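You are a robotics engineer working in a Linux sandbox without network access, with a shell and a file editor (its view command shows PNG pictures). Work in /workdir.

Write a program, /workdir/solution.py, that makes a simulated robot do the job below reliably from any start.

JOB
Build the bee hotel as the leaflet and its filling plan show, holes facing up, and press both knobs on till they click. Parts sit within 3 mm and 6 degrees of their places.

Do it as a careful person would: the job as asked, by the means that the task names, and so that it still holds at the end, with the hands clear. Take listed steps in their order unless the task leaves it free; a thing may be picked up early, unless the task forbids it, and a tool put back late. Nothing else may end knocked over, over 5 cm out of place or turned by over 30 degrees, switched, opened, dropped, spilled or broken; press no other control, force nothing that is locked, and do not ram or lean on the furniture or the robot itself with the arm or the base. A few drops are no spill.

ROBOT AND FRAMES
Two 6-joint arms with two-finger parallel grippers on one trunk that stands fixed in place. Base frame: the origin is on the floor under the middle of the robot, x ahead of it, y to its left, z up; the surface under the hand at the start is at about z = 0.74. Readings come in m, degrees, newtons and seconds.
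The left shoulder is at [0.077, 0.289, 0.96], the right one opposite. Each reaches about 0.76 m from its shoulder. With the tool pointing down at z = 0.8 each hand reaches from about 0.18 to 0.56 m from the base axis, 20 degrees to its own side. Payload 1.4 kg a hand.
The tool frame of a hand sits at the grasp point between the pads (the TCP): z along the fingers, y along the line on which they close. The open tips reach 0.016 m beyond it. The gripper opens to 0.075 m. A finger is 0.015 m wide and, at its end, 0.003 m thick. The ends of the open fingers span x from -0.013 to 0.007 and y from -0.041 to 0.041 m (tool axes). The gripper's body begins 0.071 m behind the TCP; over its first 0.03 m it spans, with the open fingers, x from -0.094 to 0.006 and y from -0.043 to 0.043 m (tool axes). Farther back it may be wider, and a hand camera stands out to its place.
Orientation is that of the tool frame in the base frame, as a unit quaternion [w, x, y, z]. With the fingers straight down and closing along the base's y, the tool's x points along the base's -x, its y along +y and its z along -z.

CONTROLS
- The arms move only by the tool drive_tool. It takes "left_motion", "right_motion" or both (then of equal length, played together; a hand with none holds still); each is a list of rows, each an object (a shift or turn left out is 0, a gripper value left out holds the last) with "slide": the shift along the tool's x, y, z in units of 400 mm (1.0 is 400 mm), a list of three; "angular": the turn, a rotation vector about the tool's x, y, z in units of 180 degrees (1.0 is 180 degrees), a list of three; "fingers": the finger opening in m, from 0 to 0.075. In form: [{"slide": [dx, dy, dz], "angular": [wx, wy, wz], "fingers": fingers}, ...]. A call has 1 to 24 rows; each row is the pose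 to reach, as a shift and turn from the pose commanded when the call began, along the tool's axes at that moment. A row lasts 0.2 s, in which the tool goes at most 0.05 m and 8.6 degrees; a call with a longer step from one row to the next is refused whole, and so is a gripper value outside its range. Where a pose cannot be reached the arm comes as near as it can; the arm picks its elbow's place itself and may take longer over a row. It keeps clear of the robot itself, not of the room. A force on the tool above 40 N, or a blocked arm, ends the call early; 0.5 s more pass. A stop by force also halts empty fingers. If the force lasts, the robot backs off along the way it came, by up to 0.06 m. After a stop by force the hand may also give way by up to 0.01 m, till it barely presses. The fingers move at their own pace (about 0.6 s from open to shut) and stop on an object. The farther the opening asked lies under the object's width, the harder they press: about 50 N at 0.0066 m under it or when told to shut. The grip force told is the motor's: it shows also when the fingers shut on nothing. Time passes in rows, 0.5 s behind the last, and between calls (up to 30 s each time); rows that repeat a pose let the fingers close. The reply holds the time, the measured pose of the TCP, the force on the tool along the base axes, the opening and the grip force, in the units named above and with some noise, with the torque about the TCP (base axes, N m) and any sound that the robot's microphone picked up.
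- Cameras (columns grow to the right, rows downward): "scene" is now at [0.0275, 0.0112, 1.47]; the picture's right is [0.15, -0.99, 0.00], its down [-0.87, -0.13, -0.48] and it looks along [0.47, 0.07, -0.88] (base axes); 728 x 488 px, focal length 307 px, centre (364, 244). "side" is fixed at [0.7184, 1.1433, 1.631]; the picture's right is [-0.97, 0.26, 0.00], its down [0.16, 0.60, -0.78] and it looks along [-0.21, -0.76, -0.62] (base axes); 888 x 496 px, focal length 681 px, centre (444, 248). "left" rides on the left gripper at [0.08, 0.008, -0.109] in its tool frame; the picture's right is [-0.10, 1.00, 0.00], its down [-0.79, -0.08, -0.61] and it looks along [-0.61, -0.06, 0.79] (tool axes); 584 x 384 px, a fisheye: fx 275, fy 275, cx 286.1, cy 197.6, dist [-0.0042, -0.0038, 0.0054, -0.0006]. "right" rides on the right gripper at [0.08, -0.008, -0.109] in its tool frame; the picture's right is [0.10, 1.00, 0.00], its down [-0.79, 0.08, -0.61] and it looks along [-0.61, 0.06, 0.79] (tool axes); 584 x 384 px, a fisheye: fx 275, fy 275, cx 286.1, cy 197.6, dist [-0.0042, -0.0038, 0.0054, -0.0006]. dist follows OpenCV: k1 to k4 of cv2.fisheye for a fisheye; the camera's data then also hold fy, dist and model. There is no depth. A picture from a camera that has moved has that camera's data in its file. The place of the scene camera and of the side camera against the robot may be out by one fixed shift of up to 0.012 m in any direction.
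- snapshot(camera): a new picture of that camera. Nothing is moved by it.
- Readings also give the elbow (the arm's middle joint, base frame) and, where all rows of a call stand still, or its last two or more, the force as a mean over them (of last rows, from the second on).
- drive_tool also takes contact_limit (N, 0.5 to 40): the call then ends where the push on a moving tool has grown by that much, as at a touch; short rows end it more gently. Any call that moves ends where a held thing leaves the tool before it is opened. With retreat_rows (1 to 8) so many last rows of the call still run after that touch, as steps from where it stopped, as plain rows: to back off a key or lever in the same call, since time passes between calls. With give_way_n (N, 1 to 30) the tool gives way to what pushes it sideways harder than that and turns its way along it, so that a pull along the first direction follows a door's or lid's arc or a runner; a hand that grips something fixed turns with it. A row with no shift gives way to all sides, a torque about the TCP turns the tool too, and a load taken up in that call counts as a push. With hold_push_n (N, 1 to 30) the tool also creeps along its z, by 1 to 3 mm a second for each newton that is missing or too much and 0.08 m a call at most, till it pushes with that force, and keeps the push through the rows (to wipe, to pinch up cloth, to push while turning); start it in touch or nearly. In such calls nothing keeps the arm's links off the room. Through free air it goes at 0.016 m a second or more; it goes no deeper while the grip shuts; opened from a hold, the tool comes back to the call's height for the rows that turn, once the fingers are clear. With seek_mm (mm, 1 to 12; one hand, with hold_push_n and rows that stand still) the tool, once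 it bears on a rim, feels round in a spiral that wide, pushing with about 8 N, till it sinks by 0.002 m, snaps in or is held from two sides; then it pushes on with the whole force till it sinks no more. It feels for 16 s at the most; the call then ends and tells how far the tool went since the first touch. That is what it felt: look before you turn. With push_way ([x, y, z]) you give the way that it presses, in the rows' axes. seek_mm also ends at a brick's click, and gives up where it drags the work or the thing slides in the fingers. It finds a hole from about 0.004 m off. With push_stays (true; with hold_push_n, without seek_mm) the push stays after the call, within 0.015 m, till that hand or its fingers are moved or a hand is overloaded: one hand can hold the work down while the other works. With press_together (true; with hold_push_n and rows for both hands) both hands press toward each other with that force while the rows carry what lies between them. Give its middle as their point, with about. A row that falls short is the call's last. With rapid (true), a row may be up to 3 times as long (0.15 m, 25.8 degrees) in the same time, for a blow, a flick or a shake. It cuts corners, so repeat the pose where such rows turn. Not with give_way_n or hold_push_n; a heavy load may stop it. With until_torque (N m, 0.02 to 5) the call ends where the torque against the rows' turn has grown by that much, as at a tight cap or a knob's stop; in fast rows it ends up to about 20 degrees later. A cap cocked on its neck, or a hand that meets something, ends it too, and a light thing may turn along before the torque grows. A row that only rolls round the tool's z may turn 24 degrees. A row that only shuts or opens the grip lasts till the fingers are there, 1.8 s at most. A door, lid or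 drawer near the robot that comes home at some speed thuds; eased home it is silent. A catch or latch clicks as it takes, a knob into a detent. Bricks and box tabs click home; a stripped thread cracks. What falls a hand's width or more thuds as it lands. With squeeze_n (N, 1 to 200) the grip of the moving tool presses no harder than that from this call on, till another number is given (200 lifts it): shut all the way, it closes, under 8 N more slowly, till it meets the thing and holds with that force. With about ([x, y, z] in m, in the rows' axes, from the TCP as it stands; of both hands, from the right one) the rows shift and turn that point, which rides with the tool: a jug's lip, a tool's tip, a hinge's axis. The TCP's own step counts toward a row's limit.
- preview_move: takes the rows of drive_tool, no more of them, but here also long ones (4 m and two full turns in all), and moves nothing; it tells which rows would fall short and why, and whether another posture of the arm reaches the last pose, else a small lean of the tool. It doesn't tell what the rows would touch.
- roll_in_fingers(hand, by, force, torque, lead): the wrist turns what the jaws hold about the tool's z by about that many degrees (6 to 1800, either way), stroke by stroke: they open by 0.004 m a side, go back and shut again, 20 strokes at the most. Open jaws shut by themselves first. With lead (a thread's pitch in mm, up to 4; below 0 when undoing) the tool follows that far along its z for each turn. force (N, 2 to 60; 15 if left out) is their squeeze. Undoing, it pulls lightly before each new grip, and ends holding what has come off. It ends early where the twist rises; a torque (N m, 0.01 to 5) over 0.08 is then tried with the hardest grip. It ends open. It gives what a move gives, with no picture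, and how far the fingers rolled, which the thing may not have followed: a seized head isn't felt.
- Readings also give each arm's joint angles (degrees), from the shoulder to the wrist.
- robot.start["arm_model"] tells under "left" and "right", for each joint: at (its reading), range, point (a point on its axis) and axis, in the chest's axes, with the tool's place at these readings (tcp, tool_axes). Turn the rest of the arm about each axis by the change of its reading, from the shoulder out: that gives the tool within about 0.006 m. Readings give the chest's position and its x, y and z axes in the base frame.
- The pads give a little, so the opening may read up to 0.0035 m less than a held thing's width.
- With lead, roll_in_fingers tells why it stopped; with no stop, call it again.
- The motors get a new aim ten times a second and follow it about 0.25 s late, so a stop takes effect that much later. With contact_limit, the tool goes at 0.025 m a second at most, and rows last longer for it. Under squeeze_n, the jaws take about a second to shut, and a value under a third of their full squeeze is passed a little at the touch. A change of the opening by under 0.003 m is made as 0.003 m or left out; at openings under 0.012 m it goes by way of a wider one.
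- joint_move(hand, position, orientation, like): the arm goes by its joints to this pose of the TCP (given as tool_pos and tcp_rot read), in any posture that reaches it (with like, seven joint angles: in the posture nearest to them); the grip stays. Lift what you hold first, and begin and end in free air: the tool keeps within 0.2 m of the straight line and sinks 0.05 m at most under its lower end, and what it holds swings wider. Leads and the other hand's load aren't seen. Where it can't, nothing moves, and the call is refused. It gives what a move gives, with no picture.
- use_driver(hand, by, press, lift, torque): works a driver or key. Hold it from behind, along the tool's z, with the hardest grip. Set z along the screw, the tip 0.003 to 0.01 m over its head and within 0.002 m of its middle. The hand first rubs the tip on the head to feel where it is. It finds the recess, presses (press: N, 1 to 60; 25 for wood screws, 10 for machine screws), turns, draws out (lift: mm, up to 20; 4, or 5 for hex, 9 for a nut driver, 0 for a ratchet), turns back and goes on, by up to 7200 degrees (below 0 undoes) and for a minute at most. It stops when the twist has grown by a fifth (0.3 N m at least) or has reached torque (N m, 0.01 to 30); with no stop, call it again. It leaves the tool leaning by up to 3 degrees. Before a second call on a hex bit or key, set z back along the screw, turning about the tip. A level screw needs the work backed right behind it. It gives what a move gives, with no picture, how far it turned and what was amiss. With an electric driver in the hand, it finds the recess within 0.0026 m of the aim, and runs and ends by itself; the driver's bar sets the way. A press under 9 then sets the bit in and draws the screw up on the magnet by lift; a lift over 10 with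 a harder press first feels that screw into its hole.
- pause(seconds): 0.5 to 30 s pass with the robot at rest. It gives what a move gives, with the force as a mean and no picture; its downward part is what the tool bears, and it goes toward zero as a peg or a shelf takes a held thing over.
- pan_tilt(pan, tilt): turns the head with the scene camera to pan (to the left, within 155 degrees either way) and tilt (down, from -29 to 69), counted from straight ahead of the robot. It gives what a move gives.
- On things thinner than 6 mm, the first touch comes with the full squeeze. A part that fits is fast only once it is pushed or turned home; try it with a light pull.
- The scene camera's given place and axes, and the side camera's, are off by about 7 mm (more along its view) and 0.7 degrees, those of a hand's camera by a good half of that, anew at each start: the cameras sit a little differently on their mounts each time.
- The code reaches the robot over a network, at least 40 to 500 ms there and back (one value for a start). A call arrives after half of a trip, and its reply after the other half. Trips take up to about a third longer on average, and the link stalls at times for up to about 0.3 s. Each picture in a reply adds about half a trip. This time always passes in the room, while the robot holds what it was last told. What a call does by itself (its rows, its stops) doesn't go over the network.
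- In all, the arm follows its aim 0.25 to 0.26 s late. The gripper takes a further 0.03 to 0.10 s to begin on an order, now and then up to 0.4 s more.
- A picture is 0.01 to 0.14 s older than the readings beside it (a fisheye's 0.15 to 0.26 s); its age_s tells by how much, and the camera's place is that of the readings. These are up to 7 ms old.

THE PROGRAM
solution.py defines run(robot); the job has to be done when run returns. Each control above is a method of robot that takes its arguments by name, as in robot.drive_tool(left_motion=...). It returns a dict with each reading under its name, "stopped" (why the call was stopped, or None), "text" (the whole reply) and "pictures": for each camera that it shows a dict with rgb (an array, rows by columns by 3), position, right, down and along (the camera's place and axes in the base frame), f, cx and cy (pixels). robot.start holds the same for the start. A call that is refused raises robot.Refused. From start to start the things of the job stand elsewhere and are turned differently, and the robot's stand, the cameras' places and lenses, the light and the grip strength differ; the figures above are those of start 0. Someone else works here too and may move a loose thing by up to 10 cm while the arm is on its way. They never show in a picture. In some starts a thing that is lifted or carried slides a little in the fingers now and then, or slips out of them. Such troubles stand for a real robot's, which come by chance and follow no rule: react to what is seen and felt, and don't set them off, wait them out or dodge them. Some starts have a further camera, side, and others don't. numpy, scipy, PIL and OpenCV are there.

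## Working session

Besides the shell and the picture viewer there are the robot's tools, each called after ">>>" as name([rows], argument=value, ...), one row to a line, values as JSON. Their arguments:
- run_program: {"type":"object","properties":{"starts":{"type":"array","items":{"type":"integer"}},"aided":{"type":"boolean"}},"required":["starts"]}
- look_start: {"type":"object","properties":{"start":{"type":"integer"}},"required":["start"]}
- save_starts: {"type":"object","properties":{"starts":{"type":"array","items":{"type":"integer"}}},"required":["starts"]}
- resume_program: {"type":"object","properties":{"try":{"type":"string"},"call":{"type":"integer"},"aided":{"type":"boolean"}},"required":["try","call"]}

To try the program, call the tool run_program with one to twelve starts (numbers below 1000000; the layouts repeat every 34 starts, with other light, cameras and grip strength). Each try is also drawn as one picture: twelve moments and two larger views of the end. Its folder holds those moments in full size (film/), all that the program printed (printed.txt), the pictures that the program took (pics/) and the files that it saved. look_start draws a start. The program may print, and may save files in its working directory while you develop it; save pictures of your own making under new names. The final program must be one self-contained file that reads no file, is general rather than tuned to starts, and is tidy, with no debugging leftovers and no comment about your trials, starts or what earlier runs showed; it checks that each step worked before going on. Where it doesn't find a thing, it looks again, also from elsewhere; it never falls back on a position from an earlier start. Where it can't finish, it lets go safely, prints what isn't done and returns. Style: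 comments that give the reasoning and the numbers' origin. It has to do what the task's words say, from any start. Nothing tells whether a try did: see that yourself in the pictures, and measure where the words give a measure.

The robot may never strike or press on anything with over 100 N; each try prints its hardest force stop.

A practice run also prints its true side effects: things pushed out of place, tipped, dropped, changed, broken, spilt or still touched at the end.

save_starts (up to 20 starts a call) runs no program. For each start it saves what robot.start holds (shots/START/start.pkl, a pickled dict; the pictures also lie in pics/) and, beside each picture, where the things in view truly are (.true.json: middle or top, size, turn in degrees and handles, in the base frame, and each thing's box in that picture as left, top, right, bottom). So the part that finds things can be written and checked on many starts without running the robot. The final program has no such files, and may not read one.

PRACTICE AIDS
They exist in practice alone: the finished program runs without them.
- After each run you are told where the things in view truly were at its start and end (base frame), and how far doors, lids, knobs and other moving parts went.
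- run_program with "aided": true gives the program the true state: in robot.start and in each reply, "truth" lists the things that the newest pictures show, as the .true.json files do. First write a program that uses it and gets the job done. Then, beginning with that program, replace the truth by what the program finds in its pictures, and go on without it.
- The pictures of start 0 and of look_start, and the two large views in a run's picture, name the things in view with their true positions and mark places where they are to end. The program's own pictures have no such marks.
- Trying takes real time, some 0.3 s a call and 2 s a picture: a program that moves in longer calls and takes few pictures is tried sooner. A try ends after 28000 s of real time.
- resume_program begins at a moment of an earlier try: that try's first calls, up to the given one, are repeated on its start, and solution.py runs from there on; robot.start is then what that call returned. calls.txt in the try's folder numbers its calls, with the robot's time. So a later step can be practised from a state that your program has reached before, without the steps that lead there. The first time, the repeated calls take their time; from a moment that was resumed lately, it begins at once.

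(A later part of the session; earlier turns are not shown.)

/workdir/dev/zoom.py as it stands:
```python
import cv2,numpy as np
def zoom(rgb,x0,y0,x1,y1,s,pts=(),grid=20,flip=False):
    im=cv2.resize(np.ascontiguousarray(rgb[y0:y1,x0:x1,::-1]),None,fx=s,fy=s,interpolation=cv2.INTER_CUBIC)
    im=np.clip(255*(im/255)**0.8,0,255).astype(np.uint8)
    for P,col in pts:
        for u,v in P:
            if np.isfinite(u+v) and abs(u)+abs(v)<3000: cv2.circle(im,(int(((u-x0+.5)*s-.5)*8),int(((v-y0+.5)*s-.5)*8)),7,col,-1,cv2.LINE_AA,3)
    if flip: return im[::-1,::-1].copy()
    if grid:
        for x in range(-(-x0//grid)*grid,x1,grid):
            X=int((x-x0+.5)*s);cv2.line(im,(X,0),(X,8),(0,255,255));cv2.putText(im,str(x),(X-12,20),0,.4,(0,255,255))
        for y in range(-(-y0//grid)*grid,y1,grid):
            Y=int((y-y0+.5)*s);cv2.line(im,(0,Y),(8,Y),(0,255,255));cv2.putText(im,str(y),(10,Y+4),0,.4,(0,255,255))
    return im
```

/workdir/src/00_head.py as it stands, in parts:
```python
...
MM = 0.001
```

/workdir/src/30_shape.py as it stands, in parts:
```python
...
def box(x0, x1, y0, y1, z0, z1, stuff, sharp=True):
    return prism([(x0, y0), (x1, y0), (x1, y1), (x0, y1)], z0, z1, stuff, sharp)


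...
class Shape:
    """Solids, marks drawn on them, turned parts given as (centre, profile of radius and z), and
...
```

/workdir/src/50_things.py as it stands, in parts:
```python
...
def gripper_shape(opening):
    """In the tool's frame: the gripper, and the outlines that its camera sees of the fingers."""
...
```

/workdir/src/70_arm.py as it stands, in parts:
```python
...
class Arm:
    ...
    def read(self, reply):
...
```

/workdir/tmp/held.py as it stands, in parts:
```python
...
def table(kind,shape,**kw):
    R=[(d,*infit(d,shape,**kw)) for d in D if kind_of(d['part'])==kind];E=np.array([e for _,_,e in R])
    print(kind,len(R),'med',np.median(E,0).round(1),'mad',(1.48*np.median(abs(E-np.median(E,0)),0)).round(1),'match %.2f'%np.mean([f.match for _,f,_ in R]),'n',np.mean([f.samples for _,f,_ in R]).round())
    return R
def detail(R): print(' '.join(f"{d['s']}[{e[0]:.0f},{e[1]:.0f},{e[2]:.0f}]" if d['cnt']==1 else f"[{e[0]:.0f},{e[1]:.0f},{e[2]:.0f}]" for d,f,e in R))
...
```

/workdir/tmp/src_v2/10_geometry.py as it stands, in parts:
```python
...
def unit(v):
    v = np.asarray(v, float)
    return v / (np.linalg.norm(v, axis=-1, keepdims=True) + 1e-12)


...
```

```bash
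cd /workdir && cat src/86_insert.py src/90_build.py
```

```text
# ---------------------------------------------------------------------------------------------
# Putting a part in.  The gaps, 0.7 to 1.2 mm a side, are no wider than the arm's errors, so a
# part goes in leaning: its lowest corner dips well inside the opening, is swept into the
# opening's corner, and the part is stood up as it sinks.  The arm's springs take up the rest.
# ---------------------------------------------------------------------------------------------

# For each kind: the leading corner, and keys of the way in.  A key is the corner's shift from its
# place (x, y, and z from where it meets the rim; mm), the lean toward x and y, and the yaw.
# The sweeps overshoot by 4 to 6 mm, which presses with about 1 N; the house slides at 3 N.
STRAIGHT_IN = (0, 0), [(0, 0, 10, 0, 0, 0), (0, 0, -5, 0, 0, 0)]
CORNER_FIRST = [(-3.7, -3.7, 9, 7, 7, 0), (-3.7, -3.7, -5, 7, 7, 0), (4, 4, -8, 7, 7, 0), (3, 3, -13, 4, 4, 0),
                (1, 1, -20, 0, 0, 0)]
ENTRIES = {
    # One end finds its groove; the other is lowered over the middle of its own, and swung home.
    "long": ((86, 6), [(-2.5, -4.5, 10, 2.7, 22, 0), (-2.5, -4.5, -3, 2.7, 22, 0), (6, 5, -5, 2.7, 22, 1.2),
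                       (6, 2, -5, 0.7, 22, 1.2), (4, 2, -5.5, 0, 22, -0.7), (2, 1, -9, 0, 10, -0.2),
                       (0, 0, -18, 0, 0, 0)]),
    # One end slides down the wall, which leads the notches over the long dividers one by one.
    "short": ((80, 0), [(-3, 0, 10, 5, 0, 0), (-3, 0, -3, 5, 0, 0), (5, 0, -5, 5, 0, 0), (4, 0, -18, 5, 0, 0),
                        (1, 0, -22, 0, 0, 0)]),
    "block": ((22, 22), CORNER_FIRST), "clay": ((22, 22), CORNER_FIRST),
    "log": ((15.6, 15.6), CORNER_FIRST), "reeds": ((15.2, 15.2), CORNER_FIRST),
    "guard": STRAIGHT_IN, "knob": STRAIGHT_IN,              # the pegs' rounded tops lead them
}
PRESSES = (4, 8, 12, 15, 19, 24, 30)                        # newtons; push fits take up to 30


class Seat:
    """A place for a part: its pose on a holder (None is the table), and how far over that the part
    first meets anything."""

    def __init__(self, kind, T, entry=0.0, holder="house"):
        self.kind, self.pose, self.entry, self.holder, self.filled = kind, T, entry, holder, False

    def margins(self, hand, name, grips):
        return hand.rate(name, hand.world.pose(self.holder) @ self.pose, grips, LEAVE_GAP, self.entry + 8 * MM)


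class Insertion:
    """Brings the part in a hand's fingers into a seat and lets it go there."""

    def __init__(self, hand, seat):
        self.hand, self.seat, self.part = hand, seat, hand.part
        self.eyes, self.world = hand.eyes, hand.world
        self.corner, self.keys = ENTRIES[seat.kind] if seat.holder else STRAIGHT_IN
        self.spin, self.sides, self.key = np.eye(4), (1, 1), np.zeros(6)

    def place(self):
        return self.world.pose(self.seat.holder) @ self.seat.pose

    def grip(self):
        return inv(self.world.local[self.part])

    def tools(self, keys):
        """Tool poses for keys, mirrored so that the corner on the chosen sides leads."""
        sx, sy = self.sides
        keys = np.asarray(keys, float) * [sx, sy, 1, sx, sy, sx * sy]
        corner = np.r_[np.multiply(self.corner, self.sides), 0] * MM
        x, y, yaw = np.moveaxis(keys[..., 3:] * DEG, -1, 0)
        part = pose(corner + keys[..., :3] * MM + UP * self.seat.entry, turn(2, yaw) @ turn(1, x) @ turn(0, -y))
        return self.place() @ part @ pose(-corner) @ self.spin @ self.grip()

    def room(self, sides):
        self.sides, bodies = sides, self.eyes.bodies([self.part])
        tools = self.tools(self.keys)
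        return min(self.hand.joint_room(tools).min(), self.hand.free_room(tools, self.hand.width, bodies).min())

    def height(self):
        """Of the part over the rim, in millimetres."""
        note("at", part=self.part, off=off(inv(self.place()) @ self.world.pose(self.part) @ inv(self.spin)), force=self.hand.reply[self.hand.hand + "_wrist_force"])  #dbg
        return (self.world.pose(self.part)[2, 3] - self.place()[2, 3] - self.seat.entry) / MM

    def look(self):
        """Measures the part in the fingers and the house in one picture.  False if the house has moved."""
        view = self.eyes.picture(self.hand.hand)
        self.eyes.measure(view, self.part, sliding(self.grip(), 5, 6), sliding(self.grip(), 10, 14))
        if not self.seat.holder or self.eyes.measure(view, "house", on_table("house", 8, 4)):
            return True
        self.eyes.find(view, Colours(view, self.world.pose(view.camera)), "house", ["house"])
        return False

    def lead_through(self, keys, top):
        keys = np.vstack([self.key, keys])
        steps = np.vstack([np.linspace(a, b, 6)[1:] for a, b in zip(keys, keys[1:])])
        self.hand.follow(self.hand.angles_for(self.tools(steps)), top, touching=True)
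        self.key = keys[-1]

    def hover(self, attempt):
        """Goes to the first key.  Each attempt leads with another corner, as far as there is room."""
        turns = symmetries(self.part)
        margins = self.seat.margins(self.hand, self.part, turns @ self.grip())
        if margins.max() < -2:
            raise Setback(f"this grip on {self.part} does not suit its place")
        self.spin = turns[margins.argmax()]
        upright = self.place() @ self.spin @ self.grip()
        self.hand.travel(self.hand.angles_for(way_up(upright, self.place()[2, 3])[-1]))
        if not self.look():
            return False
        rooms = {sides: self.room(sides) for sides in itertools.product((1, -1), repeat=2)}
        fitting = [sides for sides in sorted(rooms, key=rooms.get, reverse=True)
                   if rooms[sides] >= min(3, max(rooms.values()))]
        self.sides, self.key = fitting[attempt % len(fitting)], np.array(self.keys[0])
        note("hover", sides=self.sides, room=rooms[self.sides])  #dbg
        self.hand.glide(self.tools(self.key), STEADY)
        return self.look()

    def jiggle(self, height, radius):
        """Two circles with a little twist, leaning on whatever is in the way with under 2 N."""
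        note("wiggle")  #dbg
        angle = np.linspace(0, 4 * np.pi, 17)
        size = radius * np.minimum(1, np.minimum(angle, angle[::-1]))
        self.lead_through(np.c_[size * np.cos(angle), size * np.sin(angle), np.full(17, height - 4.5),
                                np.zeros((17, 2)), 0.2 * size * np.sin(1.5 * angle)], SLOW)

    def enter(self):
        """True once the part is down; a knob need only be over its peg, since it is pressed later."""
        floor = -self.seat.entry / MM
        down = -2.5 if self.seat.kind == "knob" and self.seat.holder else floor + 2.5
        self.height()  #dbg
        self.lead_through(self.keys[1:], CREEP)
        radii = [4.5, 7]
        while (height := self.height()) > down:
            if height < self.key[2] + 3:                    # it has followed so far
                self.lead_through([[0, 0, max(height - 20, floor - 4), 0, 0, 0]], SLOW)
            elif height < min(floor + 7, -12):              # nothing is there to stop it but the floor
                break
            elif radii:
                self.jiggle(height, radii.pop(0))
            else:
                return False
        return True

    def press_home(self):
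        """Presses harder and harder till the click is heard."""
        self.hand.sounds = ""
        try:
            self.lead_through([[0, 0, -self.seat.entry / MM, 0, 0, 0]], CREEP)
            for push in PRESSES:
                if "snap" not in self.hand.sounds:
                    self.hand.press(push)
                    self.height()  #dbg
            self.hand.press(0)
        except Setback:                                     # a hard push may end as "blocked"
            if not self.hand.check_grip():
                raise
        return "snap" in self.hand.sounds

    def release(self):
        """Lets go, and checks from above that the part sits within the task's 3 mm and 6 degrees."""
        seat, seated = self.seat, self.seat.pose @ self.spin
        self.hand.let_go(seat.holder, seated, spread(1, 1) if seat.holder else on_table(self.part, 2, 2))
        view = self.eyes.picture(self.hand.hand)
        if seat.holder:
            self.eyes.measure(view, "house", on_table("house", 8, 4))
        self.eyes.measure(view, self.part, spread((2, 2, 10), 3))
        error = motion_of(inv(seated) @ self.world.local[self.part])
        note("placed", part=self.part, off=off(motion(error)))  #dbg
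        return np.linalg.norm(error[:3]) < 3.5 * MM and np.linalg.norm(error[3:]) < 6 * DEG

    def carry_out(self):
        for attempt in range(4):
            entered = self.hover(attempt) and self.enter()
            self.world.loosen("house", spread((1, 1, 0), (0, 0, 0.5)))
            if entered:
                break
            note("retry")  #dbg
            self.hand.rise()
        else:
            raise Setback(f"{self.part} does not go in")
        clicked = self.seat.kind != "knob" or not self.seat.holder or self.press_home()
        self.seat.filled = self.release() and clicked
        if self.seat.holder and not self.seat.filled:
            self.world.hang(self.part, None)                # it counts as loose, and is taken up again
            raise Setback(f"{self.part} is not seated")


# ---------------------------------------------------------------------------------------------
# The job.
# ---------------------------------------------------------------------------------------------

# The filling plan: its first row lies under the roof, its first column at the house's +y side.
FILLING_PLAN = [["log", "reeds", "block"], ["reeds", "log", "reeds"], ["block", "clay", "block"]]
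ACROSS = turn(2, 90 * DEG)
ENOUGH_MERIT = 3                                # of a grip: twice the error of a slow move
MOST_SETBACKS = 7                               # in one step of the leaflet


def leaflet_steps():
    def cells(*kinds):
        return [Seat(kind, pose([(1 - row) * CELL_PITCH, (1 - column) * CELL_PITCH, FLOOR]), RIM - FLOOR)
                for row, line_of_kinds in enumerate(FILLING_PLAN)
                for column, kind in enumerate(line_of_kinds) if kind in kinds]
    return {
        "long dividers": [Seat("long", pose([s * CELL_PITCH / 2, 0, FLOOR], ACROSS), RIM - FLOOR) for s in (1, -1)],
        "short dividers": [Seat("short", pose([0, s * CELL_PITCH / 2, FLOOR]), RIM - FLOOR) for s in (1, -1)],
        "clay and drilled blocks": cells("clay", "block"), "logs": cells("log"), "reed bundles": cells("reeds"),
        "bird guard": [Seat("guard", pose([0, 0, POST_TOP], ACROSS), PEG_TOP - POST_TOP)],
        "knobs": [Seat("knob", pose([0, s * PEG_OUT, KNOB_SEAT]), PEG_TOP - KNOB_SEAT) for s in (1, -1)],
    }


class Builder:
    """Merits are arrays by hand and by pitch."""

    def __init__(self, robot):
        self.robot, self.world = robot, Map()
        self.eyes = Eyes(robot, self.world)
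        self.hands = [Hand(robot, hand, self.eyes) for hand in SIDE]
        self.uncalibrated = list(self.hands)
        self.steps = leaflet_steps()
        self.tried = collections.defaultdict(lambda: np.zeros((len(SIDE), len(PITCHES))))

    # -- Looking

    def look_for(self, names):
        """Looks from the head, and for what is hidden from there, from the hands."""
        self.eyes.survey("scene")
        for hand in self.hands:
            for y in (0.55, 0.25, -0.05):
                if not set(names) <= set(self.eyes.known):
                    hand.face(np.array([0.42, y * SIDE[hand.hand], TABLE]))
                    self.eyes.survey(hand.hand)
            hand.park()
        if "house" not in self.eyes.known:
            raise Setback("the house is not in sight")

    # -- Choosing

    def take_merits(self, part, place):
        return np.array([merit(hand.taking(part, place, grips_for(part)).max(0)) for hand in self.hands])

    def leave_merits(self, seat):
        merits = np.array([merit(seat.margins(hand, seat.kind, grips_for(seat.kind))) for hand in self.hands])
        # Beyond a pitch of 28 degrees a knob's 17 N bend the wrist till the arm counts as blocked.
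        return merits - (seat.kind == "knob") * np.maximum(PITCHES / DEG - 28, 0)

    def choose(self, seats):
        """Shares the loose parts out among the seats; gives the best pair and its merits at both ends."""
        kinds = [seat.kind for seat in seats]
        parts = [name for name in self.eyes.known if kind_of(name) in kinds and self.world.parent[name] != "house"]
        if not parts:
            raise Setback("no part for this step is in sight")
        # One that is stuck in the house comes out first.
        parts = [part for part in parts if np.linalg.norm(self.world.between("house", part)[0][:2, 3]) < 0.12] or parts
        takes = {part: self.take_merits(part, self.world.pose(part)) - 2 * self.tried[part] for part in parts}
        leaves = {seat: self.leave_merits(seat) for seat in seats}
        worth = {(part, seat): joint_merit(takes[part], leaves[seat]).max()
                 for part in parts for seat in seats if kind_of(part) == seat.kind}
        sharings = [[pair for pair in zip(parts, order) if pair in worth] for order in itertools.permutations(seats)]
        pairs = max(sharings, key=lambda pairs: sum(100 + max(worth[pair], -10) for pair in pairs))
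        part, seat = max(pairs, key=worth.get)
        return part, seat, takes[part], leaves[seat]

    def stopover(self, part, takes, leaves):
        """A free spot on the table that suits both the first grip and a second one for the seat."""
        base = arm_base(self.hands[takes.max(1).argmax()].hand)
        spots = facing_away(patch(np.arange(270, 520, 25), np.arange(-550, 551, 25), [TABLE / MM]), base)
        footprints = put(spots, np.vstack([part_points(part), [0, 0, 0]]) + UP * 31 * MM)
        things = self.eyes.bodies([part, "robot"])
        room = np.minimum(clearance(things, footprints), clearance(things, footprints - UP * 28 * MM))
        # Best are spots at two thirds of the arm's reach, and near the house.
        detour = (abs(np.linalg.norm((spots[:, :3, 3] - base)[:, :2], axis=1) - 0.42)
                  + 0.3 * np.linalg.norm(spots[:, :3, 3] - self.world.pose("house")[:3, 3], axis=1))
        best = (-np.inf, None, None)
        for T in spots[np.argsort(detour + 20 * (30 * MM - room))[:24]]:
            there = self.take_merits(part, T)
            worth = min(np.minimum(takes, there).max(), np.minimum(there, leaves).max() + 3)
            if worth > best[0]:
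                best = worth, Seat(kind_of(part), T, holder=None), there
            if worth > min(9, takes.max() - 1, leaves.max() + 2):
                break
        return best

    # -- Doing

    def move_one(self, seats):
        """Brings a part to its seat or, if no one grip serves at both ends, to a stopover."""
        part, seat, takes, leaves = self.choose(seats)
        direct, merits = np.minimum(takes, leaves).max(), joint_merit(takes, leaves)
        if direct < min(ENOUGH_MERIT, takes.max() - 2, leaves.max() - 2):
            worth, spot, there = self.stopover(part, takes, leaves)
            if worth > direct + 2:
                seat, merits = spot, joint_merit(takes, there)
        choice = np.unravel_index(merits.argmax(), merits.shape)
        hand = self.hands[choice[0]]
        note("choose", part=part, hand=choice[0], pitch=PITCHES[choice[1]] / DEG, take=takes[choice], leave=leaves[choice], to=seat.holder)  #dbg
        self.tried[part][choice] += 1
        try:
            hand.take(part, choice[1])
            Insertion(hand, seat).carry_out()
        except Setback as setback:
            note("SETBACK", text=str(setback))  #dbg
            self.get_clear(hand, np.where(merits == merits[choice], 14, -99), leaves)
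            raise setback
        hand.park()

    def get_clear(self, hand, takes, leaves):
        """After a setback: lifts the hand, stands what it still holds on a free spot, and parks."""
        for _ in range(3):
            try:
                hand.check_grip()
                hand.rise()
                if hand.part:
                    Insertion(hand, self.stopover(hand.part, takes, leaves)[1]).carry_out()
                return hand.park()
            except Setback as setback:
                print(setback)

    def advance(self, seats):
        """One more turn of looking and doing."""
        for hand in self.hands:
            hand.park()
        if self.uncalibrated:
            self.robot.pan_tilt(pan=0, tilt=60)             # this takes in the whole table
            self.look_for(KIT)
            while self.uncalibrated:
                self.uncalibrated[0].calibrate()
                self.uncalibrated.pop(0).park()
        self.look_for([name for name in KIT if kind_of(name) in (seat.kind for seat in seats)])
        self.move_one(seats)

    def build(self):
        for title, seats in self.steps.items():
            setbacks = 0
            while not all(seat.filled for seat in seats):
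                try:
                    self.advance([seat for seat in seats if not seat.filled])
                except Setback as setback:
                    print(f"{title}: {setback}")
                    setbacks += 1
                    if setbacks == MOST_SETBACKS:
                        return
            if DBG.get("until") == title: return  #dbg


def run(robot):
    builder = Builder(robot)
    builder.build()
    undone = [title for title, seats in builder.steps.items() if not all(seat.filled for seat in seats)]
    print("Not done: " + ", ".join(undone) if undone else "The bee hotel is built and both knobs have clicked.")
```

```bash
cd /workdir && cat dev/mk.sh dev/opt.py dev/rec.py dev/x_entry.py tmp/held_data.py tmp/held.py tmp/trials.py dev/ed.py
```

```text
#!/bin/bash
# mk.sh [extra dev files]: builds solution.py with the recorder
cd /workdir; cat src/*.py "$@" dev/opt.py dev/rec.py > solution.py; python3 -c "import ast;ast.parse(open('solution.py').read())"
DBG = {}
def _setup(robot):
    pass


# ---- development only: records every call for offline replay
import pickle as _pk, traceback as _tb, time as _tm
_REC = None
def note(tag, **kw):
    if _REC is not None: _REC.log.append(dict(name='note', tag_=tag, kw=kw))
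def off(T): return (motion_of(T) / np.r_[[MM] * 3, [DEG] * 3]).round(1)
def note_fit(eyes, view, name, fit, lw):
    note('fit', name=name, match=round(float(fit.match), 2), n=fit.samples, lw=bool(np.ndim(lw)), pic=_REC.npic,
         _px=getattr(fit, 'pixels', np.zeros((0, 2))).astype(np.float32), _on=getattr(fit, 'on_edge', None), _pose=fit.pose, _cam=view.camera)
def note_state(eyes):
    w = eyes.world
    note('state', _w=dict(parent=dict(w.parent), local=dict(w.local), slot=dict(w.slot), cov=w.cov.astype(np.float32), angles=dict(w.angles), zero=dict(w.zero)),
         _known=list(eyes.known), _close=set(eyes.seen_close), _width={h: a.width for h, a in eyes.arms.items()}, _pic=_REC.npic)
class _Rec:
    def __init__(s, robot):
        s.r = robot; s.start = robot.start; s.Refused = robot.Refused; s.log = []; s.npic = 0; s.add('start', {}, robot.start); s.t0=_tm.time()
    def add(s, name, kw, rep):
        d = dict(rep); d['pictures'] = {c: {k: v for k, v in p.items() if k != 'rgb'} for c, p in rep.get('pictures', {}).items()}
        s.npic += name == 'snapshot'
        s.log.append(dict(name=name, kw=kw, rep=d, wall=_tm.time()))
    def __getattr__(s, name):
        f = getattr(s.r, name)
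        def call(**kw):
            try: rep = f(**kw)
            except s.Refused as e:
                s.log.append(dict(name=name, kw=kw, refused=str(e))); raise
            s.add(name, kw, rep); return rep
        return call
_run = run
def run(robot):
    global _REC
    _REC = rec = _Rec(robot)
    _setup(robot)
    try: _run(rec)
    except Exception:
        note('EXC', text=_tb.format_exc()); raise
    finally:
        _pk.dump(rec.log, open('log.pkl', 'wb'))


VARIANTS = {"long": [ENTRIES["long"][1],
    [(-2.5, -4.5, 10, 2.7, 16, 0), (-2.5, -4.5, -2.5, 2.7, 16, 0), (6, 5, -5, 2.7, 16, 1.2), (6, 2, -5, 0.7, 16, 1.2), (4, 2, -5.5, 0, 16, -0.7), (2, 1, -9, 0, 8, -0.2), (0, 0, -18, 0, 0, 0)],
    [(-2.5, -4.5, 10, 3.5, 22, 0), (-2.5, -4.5, -3, 3.5, 22, 0), (8, 6, -5, 3.5, 22, 1.5), (8, 3, -7, 3.5, 16, 1.5), (7, 2, -7, 1.3, 16, 1.5), (6, 2, -8, 0.5, 16, -1.0), (3, 1, -11, 0, 7, -0.2), (0, 0, -18, 0, 0, 0)]],
    "short": [ENTRIES["short"][1], [(-3, 0, 10, 3, 0, 0), (-3, 0, -5, 3, 0, 0), (4, 0, -7, 3, 0, 0), (2, 0, -12, 0, 0, 0), (0, 0, -20, 0, 0, 0)]]}


def run(robot):
    b = Builder(robot); rng = np.random.default_rng(int(robot.start["left_tool_pos"][0] * 1e4))
    for h in b.hands: h.park()
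    robot.pan_tilt(pan=0, tilt=60); b.look_for(KIT)
    while b.uncalibrated:
        b.uncalibrated[0].calibrate(); b.uncalibrated.pop(0).park()
    for title, N in (("long dividers", 18), ("short dividers", 8)):
        seats = b.steps[title]
        for last in (0, 1):
            empty = [s for s in seats if not s.filled]
            if not empty: break
            try:
                b.look_for(["house"])
                part, seat, takes, leaves = b.choose(empty)
                m = joint_merit(takes, leaves); c = np.unravel_index(m.argmax(), m.shape); hand = b.hands[c[0]]
                note("choose", part=part, hand=c[0], pitch=PITCHES[c[1]] / DEG, take=takes[c], leave=leaves[c])
                hand.take(part, c[1])
                for trial in range(N // 2):
                    V = VARIANTS[seat.kind]; ins = Insertion(hand, seat); v = trial % len(V)
                    d = rng.normal(size=6) * [.7, .7, .7, .3, .3, .3]
                    ins.keys = np.array(V[v]) + d
                    if ins.hover(trial // len(V)):
                        ins.height(); ins.lead_through(ins.keys[1:], CREEP)
                        h = ins.height()
                        if h < -12 and seat.kind == "short":
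                            ins.lead_through([d + [0, 0, -42, 0, 0, 0]], SLOW); h = ins.height()
                        note("trial", kind=seat.kind, v=v, h=float(h), d=d, sides=ins.sides, off=off(inv(ins.place()) @ b.world.pose(part) @ inv(ins.spin)))
                    b.world.loosen("house", spread((1, 1, 0), (0, 0, 0.5)))
                    hand.rise()
                Insertion(hand, seat).carry_out(); hand.park()
            except Setback as e:
                note("SETBACK", text=str(e)); print(e)
                b.get_clear(hand, np.where(m == m[c], 14, -99), leaves)
        if not all(s.filled for s in seats): return
# first in-hand pictures after each grip -> tmp/held.pkl
exec(open('/workdir/dev/lib.py').read())
D=[]
for n,ss in ((13,range(46,58)),(15,(59,61,73,77,80,81))):
    for s in ss:
        L=logof(n,s);F=sorted((f for f in glob.glob(rundir(n,s)+'/pics/*.png') if not os.path.basename(f).startswith('000')),key=lambda f:int(os.path.basename(f).split('_')[0]))
        P=[list(e['rep']['pictures'].items())[0] for e in L if e['name']=='snapshot'];part=None
        for e in L:
            if e['name']!='note': continue
            k=e['kw']
            if e['tag_']=='grip': part=k['part'];cnt=0;first=None
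            if e['tag_']=='state' and part:
                w=k['_w'];h=w['parent'][part]
                if h not in SIDE or cnt==2: part=None;continue
                if first is None: first=k
                cnt+=1
                D.append(dict(run=n,s=s,part=part,hand=h,file=F[k['_pic']-1],pic=P[k['_pic']-1][1],cam=first['_w']['local'][h+' camera'],local=first['_w']['local'][part],width=k['_width'][h],cnt=cnt,n=k['_pic']))
pickle.dump(D,open('tmp/held.pkl','wb'));print(len(D))
exec(open('/workdir/dev/lib.py').read())
D=pickle.load(open('tmp/held.pkl','rb'))
def view_of(d):
    return View(dict(d['pic'],rgb=cv2.imread(d['file'])[...,::-1]))
def infit(d,shape,screen=None,margin=1.5*MM,doubt=(4,4),start=None):
    g=inv(d['local']);T0=inv(d['cam'])@d['local'];scr=[((screen or (lambda w:gripper_shape(w)[0]))(round(d['width'],3)),inv(d['cam']),margin)]
    f=Fit(view_of(d),shape,T0 if start is None else T0@start,sliding(g,*doubt)+spread(.7,.4),scr)
    e=motion_of(inv(T0)@f.pose);sg=np.sign((d['local'][:3,:3].T@[1,0,0])[0]);return f,np.array([e[0]/MM*sg,e[2]/MM,e[4]/DEG*sg])
def table(kind,shape,**kw):
    R=[(d,*infit(d,shape,**kw)) for d in D if kind_of(d['part'])==kind];E=np.array([e for _,_,e in R])
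    print(kind,len(R),'med',np.median(E,0).round(1),'mad',(1.48*np.median(abs(E-np.median(E,0)),0)).round(1),'match %.2f'%np.mean([f.match for _,f,_ in R]),'n',np.mean([f.samples for _,f,_ in R]).round())
    return R
def detail(R): print(' '.join(f"{d['s']}[{e[0]:.0f},{e[1]:.0f},{e[2]:.0f}]" if d['cnt']==1 else f"[{e[0]:.0f},{e[1]:.0f},{e[2]:.0f}]" for d,f,e in R))
if __name__=='__main__':
    for k in ('long','short'): detail(table(k,SHAPES[k]))
    d=[d for d in D if kind_of(d['part'])=='long'];ims=[]
    for x in (d[1],d[15],d[30]):
        f,e=infit(x,SHAPES['long']);v=view_of(x);im=np.clip(v.image,0,255).astype(np.uint8)
        px=v.project(put(inv(x['cam'])@x['local'],SHAPES['long'].outline(inv(inv(x['cam'])@x['local'])[:3,3])[0]))
        ims.append(zoom(im,225,0,345,330,3.4,[(px,(0,255,0))],0,True))
    mont(ims,3,'tmp/a.png')
import sys,pickle,glob,numpy as np,collections
np.set_printoptions(precision=1,suppress=True,linewidth=200)
R=collections.defaultdict(list)
for d in sorted(glob.glob(f'/workdir/runs/{int(sys.argv[1]):03d}_*')):
    out=[]
    for e in pickle.load(open(d+'/log.pkl','rb')):
        if e['name']=='note' and e['tag_']=='choose': out.append('|')
        if e['name']=='note' and e['tag_']=='trial':
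            k=e['kw'];ok=k['h']<(-13 if k['kind']=='long' else -36);R[k['kind'],k['v']].append(ok);out.append(f"{'abcde'[k['v']]}{k['h']:.0f}" if not ok else 'ABCDE'[k['v']])
    print(d[-2:],' '.join(out))
print({k:f'{sum(v)}/{len(v)}' for k,v in R.items()})
import os
os.chdir('/workdir')
def sub(f,a,b,c=1):
    f=[x for x in os.listdir('src') if x.startswith(str(f))][0];f='src/'+f
    s=open(f).read(); assert a in s,(f,a); open(f,'w').write(s.replace(a,b,c))
def between(f,a,b,new):
    f=[x for x in os.listdir('src') if x.startswith(str(f))][0];f='src/'+f
    s=open(f).read(); i=s.index(a); j=s.index(b,i) if b else len(s); open(f,'w').write(s[:i]+new+s[j:])
```

View /workdir/tmp/a.png

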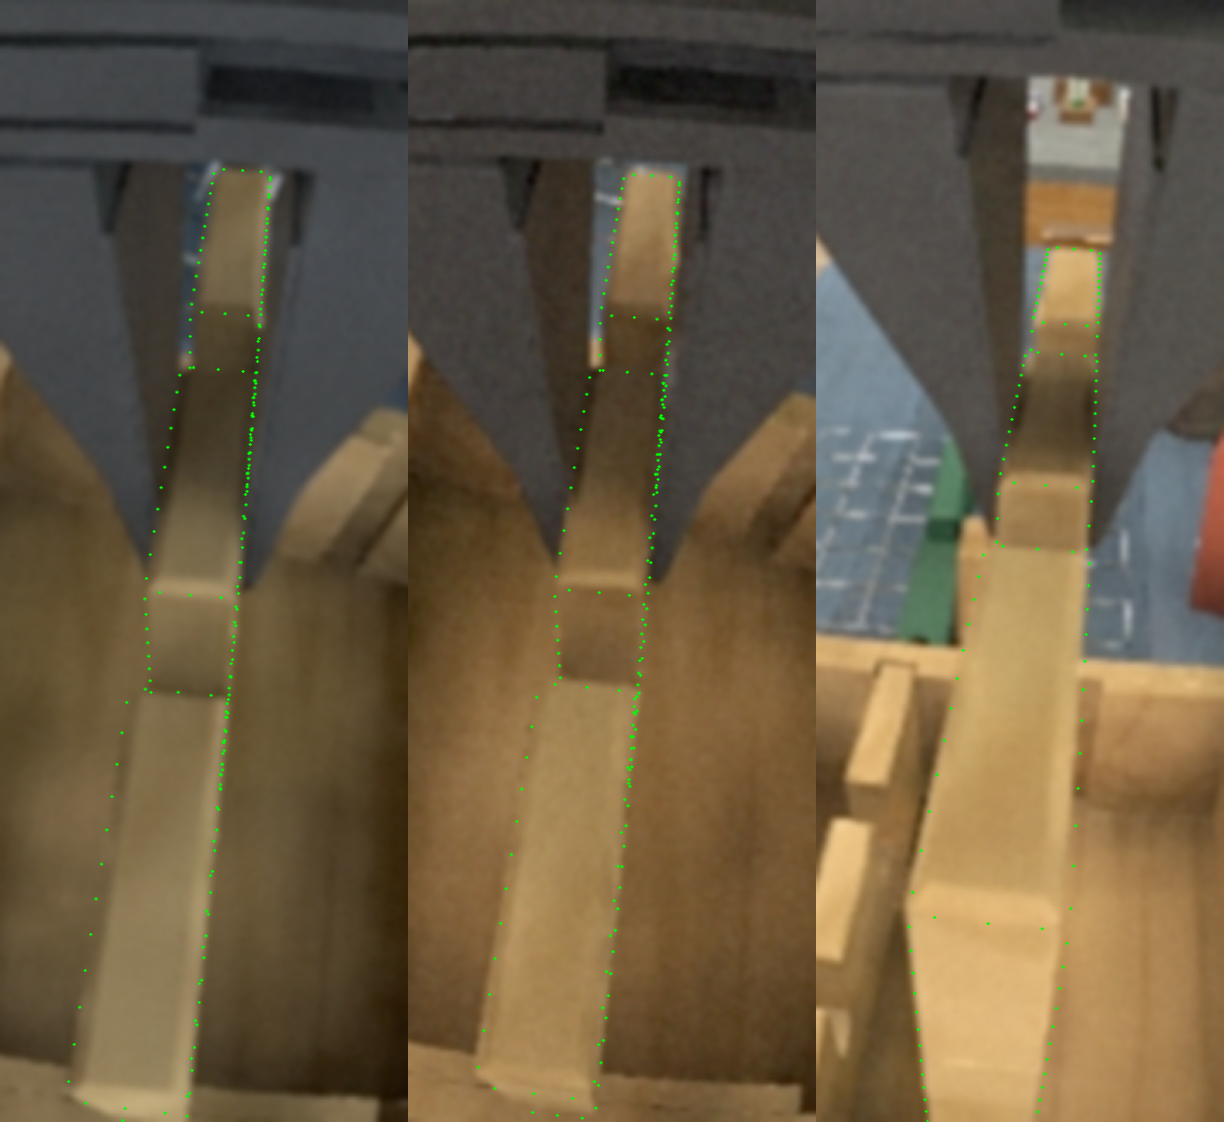

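```bash
cd /workdir && cat dev/lib.py | head -70; cat > tmp/held2.py <<'EOF'
import sys
src=open('/workdir/tmp/held.py').read().split("if __name__")[0];exec(src)
def palm(z):
    @functools.lru_cache(None)
    def f(w):
        s=gripper_shape(w)[0];return Shape([box(-100,8,-48,48,-130,z,"hand",sharp=False)]+s.solids[1:])
    return f
def cross_shape(half,back,notched,c,n=6):
    # outline of the board in x-z as a closed polygon
    xs=[-half,-36.2,-21.8,21.8,36.2,half]
    P=[(-half,back),(-half,notched),(-36.2,notched),(-36.2,30),(-21.8,30),(-21.8,notched),(21.8,notched),(21.8,30),(36.2,30),(36.2,notched),(half,notched),(half,back)]
    P=np.array(P,float)
    if back>notched: P=P[::-1]
    Q=[]
    for i in range(len(P)):
        a,b,cc=P[i-1],P[i],P[(i+1)%len(P)];u,v=unit(b-a),unit(cc-b)
        convex=(u[0]*v[1]-u[1]*v[0])<0
        Q+= [b-u*c,b+v*c] if convex and c else [b]
    Q=np.array(Q);marks=[]
    for i in range(len(Q)):
        a,b,cc=Q[i-1],Q[i],Q[(i+1)%len(Q)];u,v=unit(b-a),unit(cc-b)
        n1,n2=[-u[1],0,u[0]],[-v[1],0,v[0]]
        pts=np.c_[np.full(n,b[0]),np.linspace(-3.5,3.5,n),np.full(n,b[1])]*MM
        marks.append(np.stack(np.broadcast_arrays(pts,[0,1,0],n1,n2),1))
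    k=c/2
    lo,hi=sorted((back,30));l2,h2=sorted((notched,30))
    S=[box(-half+k,half-k,-6,6,lo+k,hi-k,'p',False)]+[box(a+k,b-k,-6,6,l2+k-(c if back<30 else 0),h2-k+(c if back>30 else 0),'p',False) for a,b in ((-half,-36.2),(-21.8,21.8),(36.2,half))]
    return Shape(S,marks)
if __name__=='__main__':
  for k,a in (('long',(86,0,60)),('short',(80,60,0))):
    for c in (0,1,1.5,2):
        print(c,end=' ');R=table(k,cross_shape(*a,c),screen=palm(-68),margin=0)
        if c in(0,1.5): detail(R)
EOF
python3 tmp/held2.py
```

```text
# dev helpers on top of the src modules
import glob,pickle,json,time,sys,os
for _f in sorted(glob.glob('/workdir/src/*.py')): exec(compile(open(_f).read(),_f,'exec'))
exec(open('/workdir/dev/zoom.py').read())
sys.path.insert(0,'/workdir/dev'); from mont import mont
from scipy.spatial import cKDTree
np.set_printoptions(precision=4,suppress=True,linewidth=170)
def rundir(n,s=None): return glob.glob(f'/workdir/runs/{n:03d}_start{"*" if s is None else s}')[0]
def logof(n,s=None): return pickle.load(open(rundir(n,s)+'/log.pkl','rb'))
def truth(s):
    th={}
    for f in glob.glob(f'/workdir/shots/{s}/pics/*.true.json'):
        for t in json.load(open(f))['things']: th[(t['name'],tuple(t['centre']))]=t
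    return list(th.values())
def shot(s): return pickle.load(open(f'/workdir/shots/{s}/start.pkl','rb'))
def snaps(n,s=None):
    """(call, camera, picture, last readings, truth) for each snapshot of a run"""
    L=logof(n,s);d=rundir(n,s);out=[]
    if 'tag' in L[0]:
        for i,e in enumerate(L):
            if 'left_width' in e: rd=e
            if i and e['pics']:
                for c,p in e['pics'].items(): out.append((i,c,p,rd,e.get('truth')))
        return out
    F=sorted((f for f in glob.glob(d+'/pics/*.png') if not os.path.basename(f).startswith('000')),key=lambda f:int(os.path.basename(f).split('_')[0]))
    for i,e in enumerate(L):
        if 'rep' not in e: continue
        if 'left_width' in e['rep']: rd=e['rep']
        if e['name']=='snapshot':
            for c,p in e['rep']['pictures'].items():
                f=F.pop(0) if F else None
                if f and c in f: out.append((i,c,dict(p,rgb=cv2.imread(f)[...,::-1].copy()),rd,e['rep'].get('truth')))
    return out
def toolof(rd,h):
    w,x,y,z=rd[h+'_tcp_rot'];return pose(rd[h+'_tool_pos'],Rotation.from_quat([x,y,z,w]).as_matrix())
def tpose(t): return pose([t['centre'][0],t['centre'][1],t['foot_top_z'][0]],turn(2,t.get('yaw',0)*DEG))
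def over(view,fits,s=1.5,crop=None,flip=True):
    P=[(f.pixels[f.on_edge],(0,255,0)) for f in fits if hasattr(f,'pixels')]+[(f.pixels[~f.on_edge],(0,0,255)) for f in fits if hasattr(f,'pixels')]
    H,W=view.usable.shape;b=(0,0,W,H)
    if crop:
        px=np.vstack([p for p,_ in P]);c=(px.min(0)+px.max(0))/2;r=np.ptp(px,axis=0).max()/2+8;s=crop/2/r
        b=(max(0,int(c[0]-r)),max(0,int(c[1]-r)),min(W,int(c[0]+r)),min(H,int(c[1]+r)))
    return zoom(np.clip(view.image,0,255).astype(np.uint8),*b,s,P,0,flip and view.fisheye is not None)
def bundle(build,P,views,free,plan=(3,3,2,2,1.5,1,1,1),prior=2.):
    """views: [[(view,arg,screens)],T,T0,C]; build(P,arg)->Shape; parameters in mm"""
    P=dict(P);P0=dict(P);n=len(free)
    for sig in plan:
        H=np.eye(n)/prior**2;b=np.array([P0[k]-P[k] for k in free])/prior**2;st=[];qs=[];cache={}
        for grp,T,T0,C in views:
            W0=np.linalg.inv(C);A=W0.copy();B=np.zeros((6,n));a=W0@motion_of(inv(T)@T0)
            for view,arg,scr in grp:
                if arg not in cache: cache[arg]=[build(P,arg)]+[build({**P,k:P[k]+0.01},arg) for k in free]
                M=cache[arg];X,D=view.showing(M[0],T,scr)
                if len(X)<8: continue
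                uv,nn,J=view.linearised(T,X,D);J=(nn[:,None]@J)[:,0];r,g=view.nearest_edges(uv,nn,sig);w=g**2/(g**2+36)/(1+(r/(0.8*sig))**2)**2
                qs.append(np.mean((abs(r)<1)&(g>4)));K=[]
                for m in M[1:]:
                    Y=m.outline(inv(T)[:3,3])[0];d,i=cKDTree(Y).query(X);K.append(((Y[i]-X)*J[:,:3]).sum(1)/0.01*(d<1e-4))
                K=np.array(K).T;A+=J.T@(J*w[:,None]);B+=J.T@(K*w[:,None]);a+=J.T@(w*r);H+=K.T@(K*w[:,None]);b+=K.T@(w*r)
            Ai=np.linalg.inv(A);H-=B.T@Ai@B;b-=B.T@Ai@a;st.append((Ai,a,B))
        d=np.linalg.solve(H,b)
        for k,x in zip(free,d):P[k]+=x
        for v,s in zip(views,st): v[1]=v[1]@motion(s[0]@(s[1]-s[2]@d))
    sd=np.sqrt(np.diag(np.linalg.inv(H)))
    print('q %.3f'%np.mean(qs),' '.join(f'{k}={P[k]:.2f}({s:.2f})' for k,s in zip(free,sd)))
    return P
def kindof(n): return [k for a,k in (('log','log'),('drill','block'),('clay','clay'),('reed','reeds'),('guard','guard'),('long','long'),('short','short'),('knob','knob')) if a in n][0]
0 long 66 med [-0.8 -0.5  0.4] mad [1.3 1.3 0.3] match 0.82 n 38.0
46[-5,-3,2] [-5,-5,2] 46[-5,-3,2] [-5,-3,2] 47[-0,-0,0] [-1,-1,0] 48[3,8,-6] [-0,0,9] 48[-1,-1,0] [-1,-1,0] 49[1,0,-0] [1,-0,0] 49[-1,-1,0] [0,-0,-0] 50[1,4,0] [0,3,0] 50[-1,-1,0] [-7,-4,1] 51[1,1,-0] [-3,-3,1] 51[-1,-0,0] [-1,0,1] 52[0,1,0] [-4,-3,2] 53[0,0,0] [-0,0,0] 53[-1,1,-1] [-6,-4,2] 54[-1,-1,0] [-2,-2,1] 54[-8,-4,1] [-1,-1,0] 55[-0,-0,0] [0,0,0] 55[-1,-0,0] [-1,-0,1] 56[-1,-1,0] [-1,-1,0] 56[0,-0,-0] [-1,-2,0] 57[-0,-0,0] [-1,-1,0] 57[0,-4,0] [-0,-5,1] 59[3,3,-1] [4,3,-1] 59[-0,-1,1] [-1,-1,1] 61[-2,-1,1] [-2,-1,1] 61[-1,-1,0] [-1,-1,0] 73[-1,-0,1] [-1,-0,0] 73[-2,1,1] [-2,2,1] 77[2,2,-0] [-3,-3,2] 77[0,0,0] [-0,0,1] 80[-0,0,0] [0,0,0] 80[0,-2,0] [0,-2,0] 81[1,1,-0] [-5,-3,2]
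1 long 66 med [-0.9  0.1  0.2] mad [1.4 1.2 0.5] match 0.66 n 62.0
1.5 long 66 med [-0.9  0.6  0.1] mad [0.8 0.7 0.2] match 0.78 n 64.0
46[-2,0,1] [-1,0,0] 46[-4,-1,1] [-2,1,0] 47[-0,1,-0] [-1,1,-0] 48[3,10,-6] [-10,-0,3] 48[-1,0,0] [-1,0,0] 49[-1,-0,0] [2,2,-1] 49[-4,-2,1] [-4,-2,1] 50[-1,3,1] [-1,1,0] 50[-1,0,0] [-1,0,0] 51[-0,1,-0] [-0,1,0] 51[-1,1,-0] [-1,1,-0] 52[-1,1,0] [-4,-1,1] 53[-1,0,0] [-1,0,0] 53[-1,0,0] [-1,0,0] 54[-1,0,-0] [-2,-0,0] 54[-2,-0,0] [-1,0,0] 55[-0,1,0] [-0,1,0] 55[-1,1,0] [-1,1,0] 56[-1,1,0] [-1,1,0] 56[0,1,-0] [-1,-0,0] 57[0,1,-0] [-0,1,-0] 57[0,-3,0] [-0,-3,1] 59[-0,1,-0] [-1,1,-0] 59[-0,1,0] [-0,1,0] 61[-1,0,0] [-2,-0,0] 61[-1,-0,0] [-1,-0,0] 73[-0,1,0] [0,2,-0] 73[-2,3,0] [-1,3,0] 77[-0,1,0] [-0,1,0] 77[0,2,0] [0,1,0] 80[0,1,0] [-1,1,0] 80[-1,-2,1] [-0,-1,0] 81[-1,1,0] [-4,-1,1]
2 long 66 med [-0.5  1.   0.1] mad [1.  1.1 0.4] match 0.64 n 65.0
0 short 46 med [-0.3  0.2  0.1] mad [0.9 0.5 0.3] match 0.90 n 16.0
47[5,0,4] [4,-0,5] 47[-10,11,9] [0,0,-0] 48[-1,-3,4] [4,0,3] 49[-6,7,6] [0,-0,0] 49[-1,0,-0] [-1,0,-0] 50[0,0,-0] [-0,-0,-0] 50[0,-0,0] [0,-0,0] 51[-11,10,10] [-0,0,0] 51[-1,0,0] [-4,3,3] 53[-12,10,10] [-1,0,0] 53[-11,10,10] [-0,0,0] 54[-0,0,-0] [-1,-0,0] 54[2,6,-0] [3,2,-1] 55[-2,-2,1] [-0,-0,0] 55[-0,0,0] [2,2,-1] 56[-0,-0,0] [-0,-0,0] 56[-0,-0,0] [0,0,-0] 57[-1,-0,0] [1,1,-1] 57[-12,11,11] [-0,0,-0] 59[-8,7,7] [1,4,1] 59[10,-5,-5] [10,-5,-5] 73[-1,0,0] [-0,0,0] 73[-1,0,0] [-1,-0,0]
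1 short 46 med [-0.4  0.4  0.6] mad [1.  0.9 1. ] match 0.63 n 22.0
1.5 short 46 med [-0.2  1.1  0.7] mad [1.5 1.5 1.7] match 0.64 n 22.0
47[5,1,4] [4,1,5] 47[-9,12,9] [0,-0,1] 48[3,1,2] [5,2,3] 49[-8,6,7] [-0,0,0] 49[-1,1,-0] [-1,1,0] 50[1,2,-1] [-0,-0,1] 50[0,1,-0] [1,1,-0] 51[-11,11,10] [-0,0,1] 51[-1,1,0] [-12,12,10] 53[-11,10,11] [-1,1,0] 53[-11,11,11] [-1,0,0] 54[-0,0,1] [0,1,-0] 54[3,5,10] [4,3,9] 55[-2,-1,1] [0,1,-0] 55[-5,4,5] [2,3,-1] 56[0,1,-0] [-0,-0,1] 56[-0,-0,1] [1,2,-1] 57[-0,1,-0] [1,1,0] 57[-12,11,11] [0,1,-1] 59[-8,7,9] [1,4,2] 59[10,-5,-4] [10,-5,-5] 73[-1,1,0] [-1,1,0] 73[-1,-0,1] [-1,-0,1]
2 short 46 med [-0.4  1.1  1.2] mad [1.7 1.8 1.8] match 0.63 n 22.0
```

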